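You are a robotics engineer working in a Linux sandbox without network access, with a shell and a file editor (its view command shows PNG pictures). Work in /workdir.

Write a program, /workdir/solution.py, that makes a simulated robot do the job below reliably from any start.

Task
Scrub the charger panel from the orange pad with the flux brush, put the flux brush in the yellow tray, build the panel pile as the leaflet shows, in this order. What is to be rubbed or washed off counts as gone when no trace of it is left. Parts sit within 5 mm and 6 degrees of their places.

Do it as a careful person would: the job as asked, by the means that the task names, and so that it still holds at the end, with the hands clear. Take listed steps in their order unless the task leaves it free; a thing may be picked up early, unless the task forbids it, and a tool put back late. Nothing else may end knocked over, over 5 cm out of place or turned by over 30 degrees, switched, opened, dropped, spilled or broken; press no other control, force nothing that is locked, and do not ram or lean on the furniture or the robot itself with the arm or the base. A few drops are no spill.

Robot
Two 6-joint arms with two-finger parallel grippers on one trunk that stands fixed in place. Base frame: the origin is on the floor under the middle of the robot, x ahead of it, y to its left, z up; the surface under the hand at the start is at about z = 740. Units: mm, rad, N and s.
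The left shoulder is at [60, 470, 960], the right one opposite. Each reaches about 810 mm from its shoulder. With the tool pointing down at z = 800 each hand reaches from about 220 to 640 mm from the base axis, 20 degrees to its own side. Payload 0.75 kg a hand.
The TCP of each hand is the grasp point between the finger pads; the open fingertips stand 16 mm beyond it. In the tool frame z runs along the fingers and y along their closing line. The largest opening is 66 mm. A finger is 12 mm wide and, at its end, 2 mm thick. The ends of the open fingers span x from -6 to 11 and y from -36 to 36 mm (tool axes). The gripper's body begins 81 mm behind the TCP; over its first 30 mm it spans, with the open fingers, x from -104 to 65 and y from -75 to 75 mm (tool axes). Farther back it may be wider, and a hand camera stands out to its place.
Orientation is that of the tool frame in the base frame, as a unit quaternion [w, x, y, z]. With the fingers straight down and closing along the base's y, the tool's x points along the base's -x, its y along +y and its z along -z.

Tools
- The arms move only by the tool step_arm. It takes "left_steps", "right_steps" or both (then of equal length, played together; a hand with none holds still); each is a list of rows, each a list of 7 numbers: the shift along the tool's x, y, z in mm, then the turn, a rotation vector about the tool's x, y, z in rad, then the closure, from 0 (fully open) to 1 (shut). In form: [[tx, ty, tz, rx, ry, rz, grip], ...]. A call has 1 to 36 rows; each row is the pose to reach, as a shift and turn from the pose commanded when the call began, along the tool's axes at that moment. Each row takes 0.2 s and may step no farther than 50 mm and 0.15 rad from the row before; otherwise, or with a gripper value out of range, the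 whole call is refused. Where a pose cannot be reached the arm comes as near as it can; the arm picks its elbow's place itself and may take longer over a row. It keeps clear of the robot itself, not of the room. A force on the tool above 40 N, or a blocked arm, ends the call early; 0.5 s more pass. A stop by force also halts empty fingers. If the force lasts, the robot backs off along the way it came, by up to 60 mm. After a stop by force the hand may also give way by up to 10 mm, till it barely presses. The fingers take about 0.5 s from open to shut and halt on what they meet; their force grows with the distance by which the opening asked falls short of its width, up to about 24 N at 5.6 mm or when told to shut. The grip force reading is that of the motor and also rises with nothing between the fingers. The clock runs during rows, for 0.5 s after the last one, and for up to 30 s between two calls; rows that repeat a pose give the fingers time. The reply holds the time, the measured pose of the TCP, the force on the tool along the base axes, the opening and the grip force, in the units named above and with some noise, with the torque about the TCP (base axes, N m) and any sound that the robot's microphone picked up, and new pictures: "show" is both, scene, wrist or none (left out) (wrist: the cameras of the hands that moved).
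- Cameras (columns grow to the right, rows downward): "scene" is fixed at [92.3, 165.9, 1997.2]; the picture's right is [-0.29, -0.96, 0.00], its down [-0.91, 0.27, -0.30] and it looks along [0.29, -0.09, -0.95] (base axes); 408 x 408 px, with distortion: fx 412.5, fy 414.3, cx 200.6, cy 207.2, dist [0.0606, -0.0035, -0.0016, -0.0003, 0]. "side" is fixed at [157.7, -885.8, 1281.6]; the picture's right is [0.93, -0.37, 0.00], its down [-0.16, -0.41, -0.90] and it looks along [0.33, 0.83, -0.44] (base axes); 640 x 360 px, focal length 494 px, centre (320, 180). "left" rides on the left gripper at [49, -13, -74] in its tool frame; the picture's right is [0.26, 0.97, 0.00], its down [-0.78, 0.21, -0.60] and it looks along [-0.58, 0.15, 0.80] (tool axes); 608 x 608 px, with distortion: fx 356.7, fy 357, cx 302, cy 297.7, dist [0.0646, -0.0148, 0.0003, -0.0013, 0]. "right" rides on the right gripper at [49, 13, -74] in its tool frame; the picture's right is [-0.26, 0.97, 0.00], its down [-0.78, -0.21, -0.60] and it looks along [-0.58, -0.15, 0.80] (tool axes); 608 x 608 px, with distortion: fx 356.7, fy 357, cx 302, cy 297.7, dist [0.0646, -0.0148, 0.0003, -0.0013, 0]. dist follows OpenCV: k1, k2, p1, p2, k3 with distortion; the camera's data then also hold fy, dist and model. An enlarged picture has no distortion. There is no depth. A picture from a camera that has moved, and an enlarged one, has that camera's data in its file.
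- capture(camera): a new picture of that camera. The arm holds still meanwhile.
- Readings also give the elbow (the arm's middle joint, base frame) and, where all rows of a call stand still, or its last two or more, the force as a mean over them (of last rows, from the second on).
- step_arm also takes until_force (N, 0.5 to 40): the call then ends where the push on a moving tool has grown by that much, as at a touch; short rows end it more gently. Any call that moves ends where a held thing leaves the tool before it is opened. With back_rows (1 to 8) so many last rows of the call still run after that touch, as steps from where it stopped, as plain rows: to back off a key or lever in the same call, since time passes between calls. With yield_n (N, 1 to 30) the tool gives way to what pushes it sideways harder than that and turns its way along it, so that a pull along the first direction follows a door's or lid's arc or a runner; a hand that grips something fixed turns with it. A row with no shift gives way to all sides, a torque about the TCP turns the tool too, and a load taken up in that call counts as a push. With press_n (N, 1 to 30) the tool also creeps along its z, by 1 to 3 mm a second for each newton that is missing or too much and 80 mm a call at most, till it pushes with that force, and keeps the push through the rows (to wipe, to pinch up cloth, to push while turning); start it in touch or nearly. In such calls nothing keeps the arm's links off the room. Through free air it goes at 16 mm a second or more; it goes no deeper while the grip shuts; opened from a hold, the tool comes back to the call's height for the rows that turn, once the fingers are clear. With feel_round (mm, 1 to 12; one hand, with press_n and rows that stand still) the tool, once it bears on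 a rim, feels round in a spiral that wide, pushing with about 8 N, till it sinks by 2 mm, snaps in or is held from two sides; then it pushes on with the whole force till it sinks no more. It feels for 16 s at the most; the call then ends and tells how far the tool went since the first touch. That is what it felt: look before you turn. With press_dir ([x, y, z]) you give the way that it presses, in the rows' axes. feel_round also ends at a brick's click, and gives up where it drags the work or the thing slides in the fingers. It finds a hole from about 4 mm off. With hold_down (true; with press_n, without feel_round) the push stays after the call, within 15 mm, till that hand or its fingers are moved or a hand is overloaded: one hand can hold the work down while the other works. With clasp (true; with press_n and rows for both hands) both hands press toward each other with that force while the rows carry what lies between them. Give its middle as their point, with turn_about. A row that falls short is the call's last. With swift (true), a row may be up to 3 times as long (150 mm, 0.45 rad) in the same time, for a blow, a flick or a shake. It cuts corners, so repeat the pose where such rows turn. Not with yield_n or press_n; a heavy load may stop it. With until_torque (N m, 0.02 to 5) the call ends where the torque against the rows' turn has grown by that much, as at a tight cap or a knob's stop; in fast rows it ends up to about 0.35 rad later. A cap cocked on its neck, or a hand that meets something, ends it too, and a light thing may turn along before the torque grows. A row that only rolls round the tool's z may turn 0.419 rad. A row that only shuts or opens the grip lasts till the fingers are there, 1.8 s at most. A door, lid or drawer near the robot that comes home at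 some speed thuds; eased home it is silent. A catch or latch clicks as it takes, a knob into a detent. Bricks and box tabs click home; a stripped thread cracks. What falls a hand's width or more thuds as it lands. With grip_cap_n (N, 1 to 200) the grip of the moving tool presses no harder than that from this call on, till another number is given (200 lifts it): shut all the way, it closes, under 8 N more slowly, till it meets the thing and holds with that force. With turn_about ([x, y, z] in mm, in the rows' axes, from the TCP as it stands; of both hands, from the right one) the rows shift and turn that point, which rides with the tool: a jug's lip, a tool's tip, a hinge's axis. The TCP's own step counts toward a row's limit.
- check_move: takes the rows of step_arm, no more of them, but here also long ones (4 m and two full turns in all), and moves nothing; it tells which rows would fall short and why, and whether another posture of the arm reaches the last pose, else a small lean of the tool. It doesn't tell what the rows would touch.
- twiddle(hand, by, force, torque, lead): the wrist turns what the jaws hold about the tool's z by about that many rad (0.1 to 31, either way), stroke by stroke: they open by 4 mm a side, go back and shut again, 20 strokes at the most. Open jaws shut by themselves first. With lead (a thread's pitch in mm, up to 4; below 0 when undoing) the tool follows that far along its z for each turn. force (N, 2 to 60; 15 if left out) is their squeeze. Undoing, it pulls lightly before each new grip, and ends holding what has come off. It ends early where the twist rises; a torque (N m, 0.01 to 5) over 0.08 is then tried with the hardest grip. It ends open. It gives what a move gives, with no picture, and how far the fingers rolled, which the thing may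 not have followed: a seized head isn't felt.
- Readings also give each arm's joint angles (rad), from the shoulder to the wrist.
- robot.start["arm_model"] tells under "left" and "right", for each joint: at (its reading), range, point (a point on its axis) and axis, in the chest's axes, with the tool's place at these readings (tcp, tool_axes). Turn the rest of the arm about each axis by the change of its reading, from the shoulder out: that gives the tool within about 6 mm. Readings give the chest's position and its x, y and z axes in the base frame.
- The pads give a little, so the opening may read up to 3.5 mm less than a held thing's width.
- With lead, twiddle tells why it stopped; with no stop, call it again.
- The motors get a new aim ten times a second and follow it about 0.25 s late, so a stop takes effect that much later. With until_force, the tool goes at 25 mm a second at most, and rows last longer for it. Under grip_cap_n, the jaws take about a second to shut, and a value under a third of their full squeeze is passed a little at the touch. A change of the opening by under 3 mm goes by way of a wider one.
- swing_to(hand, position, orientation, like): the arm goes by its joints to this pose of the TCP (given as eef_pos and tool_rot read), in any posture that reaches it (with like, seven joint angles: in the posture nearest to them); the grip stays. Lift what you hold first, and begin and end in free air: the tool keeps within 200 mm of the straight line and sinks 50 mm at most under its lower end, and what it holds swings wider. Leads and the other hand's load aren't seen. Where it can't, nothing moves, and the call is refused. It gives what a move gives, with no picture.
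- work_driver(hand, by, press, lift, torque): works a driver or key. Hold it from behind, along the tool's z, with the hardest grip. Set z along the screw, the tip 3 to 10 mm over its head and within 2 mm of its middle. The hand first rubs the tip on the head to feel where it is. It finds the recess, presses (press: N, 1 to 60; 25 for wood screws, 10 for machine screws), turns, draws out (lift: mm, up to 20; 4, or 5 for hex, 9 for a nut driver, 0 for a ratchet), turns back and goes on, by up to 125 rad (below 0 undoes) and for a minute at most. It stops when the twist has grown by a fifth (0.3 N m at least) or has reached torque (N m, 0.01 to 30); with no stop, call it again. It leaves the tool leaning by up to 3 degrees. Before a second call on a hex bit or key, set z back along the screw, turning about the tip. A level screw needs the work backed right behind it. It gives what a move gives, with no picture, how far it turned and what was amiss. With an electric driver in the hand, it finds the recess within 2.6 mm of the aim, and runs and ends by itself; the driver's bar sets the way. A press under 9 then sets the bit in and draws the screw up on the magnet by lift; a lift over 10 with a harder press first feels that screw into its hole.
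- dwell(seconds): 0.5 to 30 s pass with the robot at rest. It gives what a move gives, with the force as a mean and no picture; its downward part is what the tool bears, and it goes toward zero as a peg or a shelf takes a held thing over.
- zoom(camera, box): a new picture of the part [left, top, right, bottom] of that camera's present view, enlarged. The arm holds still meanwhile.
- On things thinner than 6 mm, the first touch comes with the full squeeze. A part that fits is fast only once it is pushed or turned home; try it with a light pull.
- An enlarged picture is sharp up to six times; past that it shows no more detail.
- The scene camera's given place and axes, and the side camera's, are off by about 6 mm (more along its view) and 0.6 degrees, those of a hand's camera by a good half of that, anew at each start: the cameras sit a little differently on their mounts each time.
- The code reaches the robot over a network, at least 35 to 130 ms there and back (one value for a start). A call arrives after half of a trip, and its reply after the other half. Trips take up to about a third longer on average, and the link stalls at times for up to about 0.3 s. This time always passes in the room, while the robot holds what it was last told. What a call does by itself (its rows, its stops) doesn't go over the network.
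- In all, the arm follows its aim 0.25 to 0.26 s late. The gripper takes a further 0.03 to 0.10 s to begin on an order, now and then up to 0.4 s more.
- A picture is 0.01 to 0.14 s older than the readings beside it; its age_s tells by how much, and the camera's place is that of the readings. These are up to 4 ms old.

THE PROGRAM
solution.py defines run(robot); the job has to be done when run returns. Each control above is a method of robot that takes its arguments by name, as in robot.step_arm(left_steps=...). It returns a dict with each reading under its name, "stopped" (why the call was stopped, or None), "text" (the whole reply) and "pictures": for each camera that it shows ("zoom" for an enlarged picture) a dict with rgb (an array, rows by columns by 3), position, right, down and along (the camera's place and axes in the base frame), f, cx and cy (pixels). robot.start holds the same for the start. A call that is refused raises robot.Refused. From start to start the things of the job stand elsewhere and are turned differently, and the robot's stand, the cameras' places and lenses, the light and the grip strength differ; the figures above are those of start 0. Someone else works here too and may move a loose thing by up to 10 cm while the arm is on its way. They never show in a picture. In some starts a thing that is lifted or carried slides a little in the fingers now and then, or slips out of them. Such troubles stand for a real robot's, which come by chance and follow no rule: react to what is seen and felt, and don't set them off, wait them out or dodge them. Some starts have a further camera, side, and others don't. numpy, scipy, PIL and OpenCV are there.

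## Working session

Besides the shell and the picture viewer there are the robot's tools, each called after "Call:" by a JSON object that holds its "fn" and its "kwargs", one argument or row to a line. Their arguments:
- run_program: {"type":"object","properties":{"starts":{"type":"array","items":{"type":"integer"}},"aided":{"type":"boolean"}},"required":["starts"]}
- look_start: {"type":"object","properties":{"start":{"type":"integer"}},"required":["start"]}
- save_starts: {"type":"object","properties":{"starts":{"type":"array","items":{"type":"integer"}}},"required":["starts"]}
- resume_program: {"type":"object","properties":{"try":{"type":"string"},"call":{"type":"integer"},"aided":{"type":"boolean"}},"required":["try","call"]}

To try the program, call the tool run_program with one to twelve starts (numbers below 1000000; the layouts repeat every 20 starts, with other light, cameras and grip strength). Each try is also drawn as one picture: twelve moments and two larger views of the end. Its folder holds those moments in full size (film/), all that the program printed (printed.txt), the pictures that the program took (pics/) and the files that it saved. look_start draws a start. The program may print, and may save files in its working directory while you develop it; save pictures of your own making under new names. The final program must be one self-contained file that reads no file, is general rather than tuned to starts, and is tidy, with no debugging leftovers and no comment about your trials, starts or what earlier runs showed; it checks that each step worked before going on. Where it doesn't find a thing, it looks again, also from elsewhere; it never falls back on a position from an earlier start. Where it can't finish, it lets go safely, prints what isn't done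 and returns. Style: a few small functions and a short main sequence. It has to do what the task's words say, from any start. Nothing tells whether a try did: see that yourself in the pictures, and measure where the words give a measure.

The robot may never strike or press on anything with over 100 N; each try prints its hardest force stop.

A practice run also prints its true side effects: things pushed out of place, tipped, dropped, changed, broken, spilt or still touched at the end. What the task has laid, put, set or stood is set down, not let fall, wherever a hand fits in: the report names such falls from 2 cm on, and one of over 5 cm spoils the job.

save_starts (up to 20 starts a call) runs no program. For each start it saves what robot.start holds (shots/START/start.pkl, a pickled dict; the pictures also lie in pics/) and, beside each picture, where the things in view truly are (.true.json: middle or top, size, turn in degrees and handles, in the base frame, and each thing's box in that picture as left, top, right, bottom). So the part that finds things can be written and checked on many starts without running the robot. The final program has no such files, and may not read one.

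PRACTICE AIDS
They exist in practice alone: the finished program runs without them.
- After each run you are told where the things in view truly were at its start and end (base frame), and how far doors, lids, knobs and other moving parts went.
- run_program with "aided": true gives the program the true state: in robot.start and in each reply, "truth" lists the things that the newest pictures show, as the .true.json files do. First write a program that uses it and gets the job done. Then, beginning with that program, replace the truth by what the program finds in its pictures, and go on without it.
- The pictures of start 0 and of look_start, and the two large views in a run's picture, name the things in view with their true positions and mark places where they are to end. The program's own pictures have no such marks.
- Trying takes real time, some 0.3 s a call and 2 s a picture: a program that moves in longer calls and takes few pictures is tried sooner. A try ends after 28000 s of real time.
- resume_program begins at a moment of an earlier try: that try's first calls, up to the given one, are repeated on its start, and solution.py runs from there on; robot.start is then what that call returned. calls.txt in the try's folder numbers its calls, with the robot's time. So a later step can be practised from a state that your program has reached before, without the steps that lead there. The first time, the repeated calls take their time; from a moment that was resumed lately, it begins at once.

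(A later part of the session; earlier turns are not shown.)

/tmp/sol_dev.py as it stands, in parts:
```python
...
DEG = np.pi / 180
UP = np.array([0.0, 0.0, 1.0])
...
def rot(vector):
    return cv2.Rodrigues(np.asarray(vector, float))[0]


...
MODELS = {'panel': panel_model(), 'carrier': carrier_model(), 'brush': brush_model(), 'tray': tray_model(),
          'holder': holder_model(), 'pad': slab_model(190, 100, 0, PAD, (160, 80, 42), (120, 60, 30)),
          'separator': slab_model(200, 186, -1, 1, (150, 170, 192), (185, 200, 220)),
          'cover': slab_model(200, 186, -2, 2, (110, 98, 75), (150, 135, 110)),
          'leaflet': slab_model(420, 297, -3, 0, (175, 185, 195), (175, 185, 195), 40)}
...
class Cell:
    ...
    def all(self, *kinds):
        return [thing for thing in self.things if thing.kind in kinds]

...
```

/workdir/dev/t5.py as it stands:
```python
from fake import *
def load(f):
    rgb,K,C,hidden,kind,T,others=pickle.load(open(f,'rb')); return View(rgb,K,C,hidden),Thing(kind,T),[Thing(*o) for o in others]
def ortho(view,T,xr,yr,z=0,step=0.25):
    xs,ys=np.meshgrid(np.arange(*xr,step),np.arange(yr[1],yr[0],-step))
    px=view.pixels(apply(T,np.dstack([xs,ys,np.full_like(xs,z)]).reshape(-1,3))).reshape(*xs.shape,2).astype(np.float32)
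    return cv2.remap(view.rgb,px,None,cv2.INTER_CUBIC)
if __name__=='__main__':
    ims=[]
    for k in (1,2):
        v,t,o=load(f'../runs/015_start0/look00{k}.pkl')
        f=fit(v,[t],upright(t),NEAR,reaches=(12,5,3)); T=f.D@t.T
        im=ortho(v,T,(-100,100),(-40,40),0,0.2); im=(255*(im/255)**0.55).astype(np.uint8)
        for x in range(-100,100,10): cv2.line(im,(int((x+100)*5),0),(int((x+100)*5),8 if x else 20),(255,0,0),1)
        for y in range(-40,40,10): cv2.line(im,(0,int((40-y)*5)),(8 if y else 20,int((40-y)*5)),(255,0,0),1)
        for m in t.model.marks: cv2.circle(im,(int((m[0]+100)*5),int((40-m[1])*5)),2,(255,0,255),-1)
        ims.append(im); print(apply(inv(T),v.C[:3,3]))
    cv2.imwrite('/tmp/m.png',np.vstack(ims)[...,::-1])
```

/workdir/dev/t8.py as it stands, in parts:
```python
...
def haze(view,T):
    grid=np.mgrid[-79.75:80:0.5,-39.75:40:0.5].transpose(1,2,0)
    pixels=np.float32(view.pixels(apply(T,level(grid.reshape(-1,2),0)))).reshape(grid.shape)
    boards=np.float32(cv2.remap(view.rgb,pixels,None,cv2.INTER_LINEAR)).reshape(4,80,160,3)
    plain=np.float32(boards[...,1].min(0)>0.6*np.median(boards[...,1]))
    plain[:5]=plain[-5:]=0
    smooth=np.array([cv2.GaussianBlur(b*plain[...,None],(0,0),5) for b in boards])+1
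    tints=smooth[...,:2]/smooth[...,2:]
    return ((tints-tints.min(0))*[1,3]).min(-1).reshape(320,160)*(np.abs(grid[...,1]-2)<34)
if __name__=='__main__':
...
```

View /tmp/m.png

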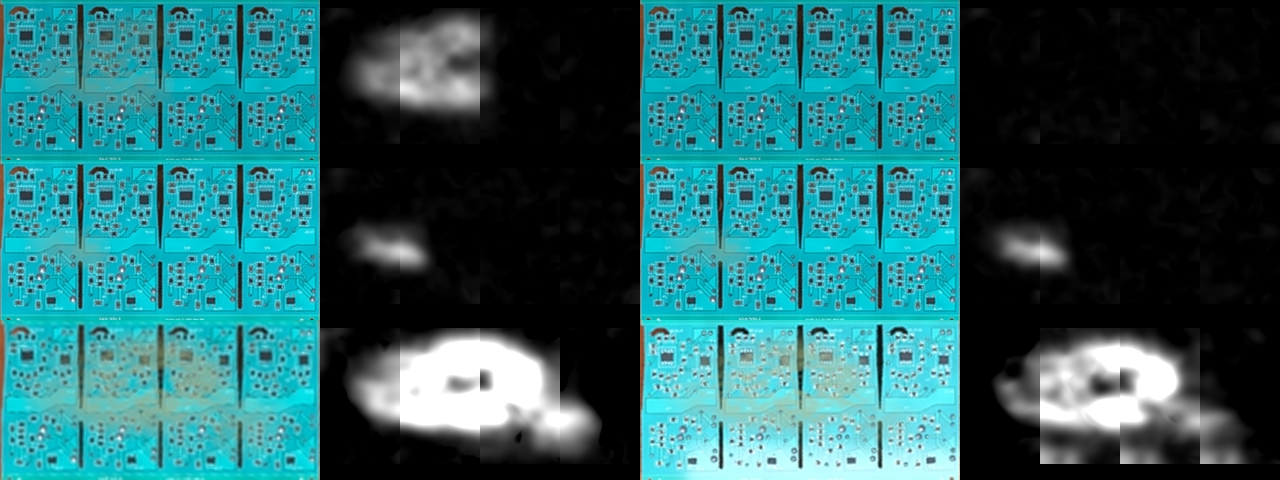

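```bash
cd /workdir/dev; python - <<'E'
s=open('t8.py').read()
s=s.replace("""    tints=smooth[...,:2]/smooth[...,2:]
    return ((tints-tints.min(0))*[1,3]).min(-1).reshape(320,160)*(np.abs(grid[...,1]-2)<34)""","""    red,green,blue=np.median(boards[[0,3]],axis=(0,1,2))
    yellow=np.array([green-blue,blue-red,red-green])/(blue-red)
    tints=smooth@np.c_[[1,0,0],3*yellow]/smooth[...,2:]
    return ((tints-tints.min(0))).min(-1).reshape(320,160)*(np.abs(grid[...,1]-2)<34)""")
s=s.replace("np.median(boards[...,1]))","np.median(boards[...,1]))*(boards.max((0,3))<250)")
open('t8.py','w').write(s)
E
python t8.py ../runs/018_start0/dirt[23].pkl ../runs/021_start0/dirt[23].pkl 1 3
```

```text
../runs/018_start0/dirt2.pkl 56 78 [ 5.3 10.   2.9  2.3]
../runs/018_start0/dirt3.pkl 56 78 [1.8 1.6 1.5 2.9]
../runs/021_start0/dirt2.pkl 54 79 [8.4 7.4 1.6 2.7]
../runs/021_start0/dirt3.pkl 54 78 [9.3 8.8 1.7 1.2]
1 61 83 [14.9 35.7 36.6 16.2]
3 61 75 [11.5 29.3 29.8  7.1]
```

View /tmp/m.png

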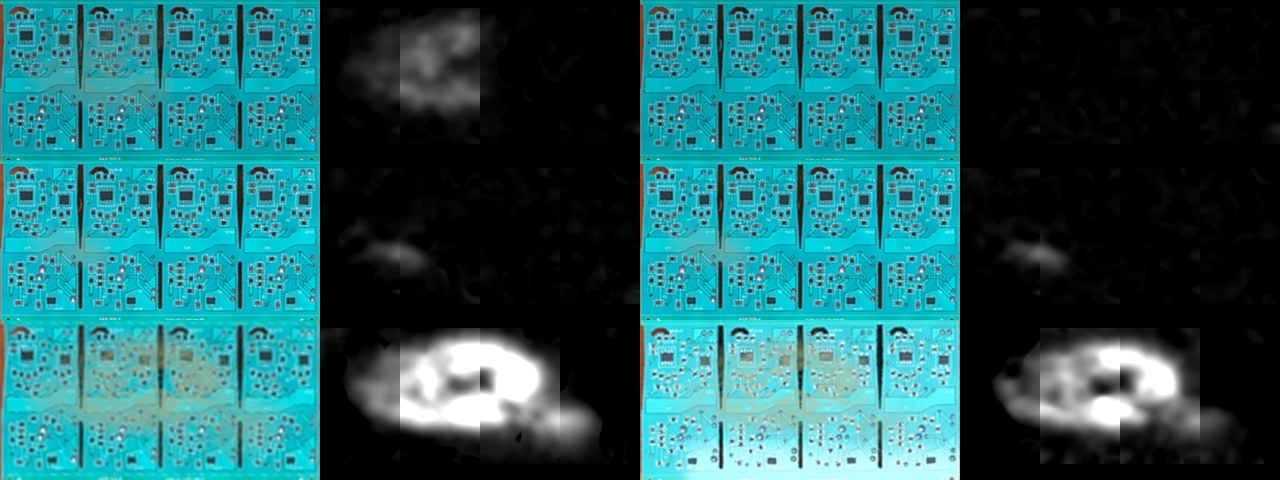

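```bash
cd /workdir/dev; cat > t9.py <<'E'
from fake import *
parts=[c for c,*_ in MODELS['panel'].parts if c[:,2].max()>3]
img=np.full((1400,2200),255,np.uint8)
for c in parts: cv2.fillConvexPoly(img,cv2.convexHull(np.int32((c[:,:2]+[110,70])*10)),0)
dist=cv2.distanceTransform(img,cv2.DIST_L2,5)/10
def margin(point,inward,angle,depth):
    tips=np.add(point,np.multiply(inward,depth)); z=(rot(UP*angle)@np.r_[inward,0])[:2]; x=np.array([-z[1],z[0]])
    s=np.linspace(0,25,26); w=np.interp(s,[0,3,9,16,25],[5,6,8.5,11,14])
    pts=np.vstack([tips-np.outer(s,z)+np.outer(w*k,x) for k in (-1,-.5,0,.5,1)])
    p=np.int32((pts+[110,70])*10); return dist[np.clip(p[:,1],0,1399),np.clip(p[:,0],0,2199)].min()
for name,pts,inward in (('-y',[(x,-43) for x in np.arange(-30,10,2.5)],(0,1)),('+y',[(x,43) for x in np.arange(-10,30,2.5)],(0,-1)),('+x',[(80,y) for y in np.arange(-37.5,38,2.5)],(-1,0)),('-x',[(-80,y) for y in np.arange(-37.5,38,2.5)],(1,0))):
    print(name)
    for a in (-55,-40,-20,0,20,40,55):
        print('  ',a,' '.join(f"{p[0] if inward[0]==0 else p[1]:.0f}:{d}" for p in pts for d in [max([d for d in range(2,23) if all(margin(p,inward,a*DEG,e)>2.0 for e in range(2,d+1))],default=0)] if d>=11))
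E
python t9.py; grep -h "look\|in hand\|width" ../runs/014_start0/printed.txt; awk 'NR>43' ../runs/014_start0/calls.txt | awk '{printf "%s:%s ", $2, substr($4,1,3)}'
```

```text
-y
   -55 
   -40 -5:12 -2:13 0:12
   -20 -10:13 -8:15 -5:18 -2:21
   0 -12:13 -10:19 -8:22 -5:18 -2:12
   20 -15:11 -12:20 -10:17 -8:14 -5:11
   40 -18:11 -15:12 -12:11
   55 
+y
   -55 -8:11 -5:11 28:11
   -40 -10:11 -8:12 -5:14 -2:16 0:15 2:13 5:12 28:11
   -20 -10:11 -8:14 -5:15 -2:16 0:17 2:19 5:18 8:15 10:12
   0 -8:12 -5:15 -2:15 0:15 2:17 5:21 8:21 10:15
   20 -5:13 -2:13 0:13 2:15 5:18 8:21 10:22 12:13 15:11
   40 -2:11 0:12 2:14 5:15 8:16 10:18 12:15 15:13
   55 10:11 12:12 15:13
+x
   -55 -38:22 -35:22 -32:18 -30:14 -28:13 -25:13 -22:12
   -40 -38:22 -35:20 -32:18 -30:16 -28:14 -25:14 -22:11
   -20 -38:20 -35:19 -32:18 -30:17 -28:16 -25:16
   0 -38:18 -35:18 -32:18 -30:18 -28:16 35:11 38:14
   20 -38:16 -35:16 -32:16 -30:13 35:13 38:16
   40 -38:11 32:13 35:15 38:19
   55 32:14 35:17 38:22
-x
   -55 22:11 25:11 28:11 30:14 32:17 35:21 38:22
   -40 25:12 28:13 30:15 32:17 35:19 38:22
   -20 28:14 30:15 32:16 35:17 38:20
   0 28:14 30:15 32:15 35:15 38:17
   20 30:12 32:13 35:14 38:16
   40 38:11
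   55 
look 1 panel 78/79 [ 1.2 -0.8  1.  -0.  -0.2 -0.1]
look 2 panel 41/46 [-0.7  0.1  0.9 -0.2  0.1 -0.2]
width 22.9
look 3 panel 22/28 [ 0.4 -0.4  0.1 -0.  -0.7 -0.6]
in hand moved [ 0.42  0.38  0.12  0.67 -0.05 -0.57]
look 4 panel 20/28 [-0.  -0.  -0.2  0.2  0.3  0. ]
in hand moved [ 0.02 -0.02 -0.16 -0.31  0.22  0.02]
look 5 panel 80/81 [ 1.4 -1.5  2.1  0.1 -0.   0.1]
look 6 panel 41/48 [-0.4  0.4  0.2  0.2  0.   0.3]
width 23.1
look 7 panel 21/25 [ 0.4 -0.2 -0.4 -0.5 -0.5  0. ]
in hand moved [ 0.09  0.48 -0.37  0.67 -0.38  0.01]
look 8 panel 20/25 [-0.1  0.1 -0.   0.   0.2  0.1]
in hand moved [-0.1  -0.1  -0.01 -0.21  0.05  0.09]
look 9 separator 8/8 [-0.3  0.  -0.   0.4 -0.   0.2]
width 1.4
look 12 separator 30/31 [-0.  0. -0.  0.  0. -0.]
113.9:swi 114.8:swi 119.0:ste 119.1:cap 121.2:ste 122.2:ste 123.3:ste 124.3:ste 124.4:cap 126.2:ste 127.2:ste 128.3:ste 129.9:ste 131.1:ste 133.4:ste 133.5:cap 140.2:ste 140.3:cap 143.1:ste 144.5:ste 145.5:ste 146.6:ste 147.8:ste 149.8:ste 151.7:ste 151.8:zoo 153.7:ste 153.8:cap 156.1:ste 156.2:cap 157.6:ste 158.7:ste 159.7:ste 161.5:ste 162.8:ste 164.6:ste 164.7:cap 170.5:ste 170.6:cap 173.6:ste 174.7:ste 176.5:ste 177.6:ste 178.8:ste 180.8:ste 182.8:ste 183.0:zoo 186.1:ste 186.2:cap 187.7:ste 189.8:ste 190.8:ste 191.8:ste 192.9:ste 193.9:ste 195.0:ste 196.2:ste 196.4:cap 199.1:ste 199.2:cap 204.7:ste 204.9:zoo 206.1:ste 207.2:ste 208.2:ste 209.2:ste 210.3:ste 212.3:ste 213.9:ste 215.6:ste 219.7:ste 219.9:cap 221.7:ste 223.3:ste 223.5:zoo 
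```

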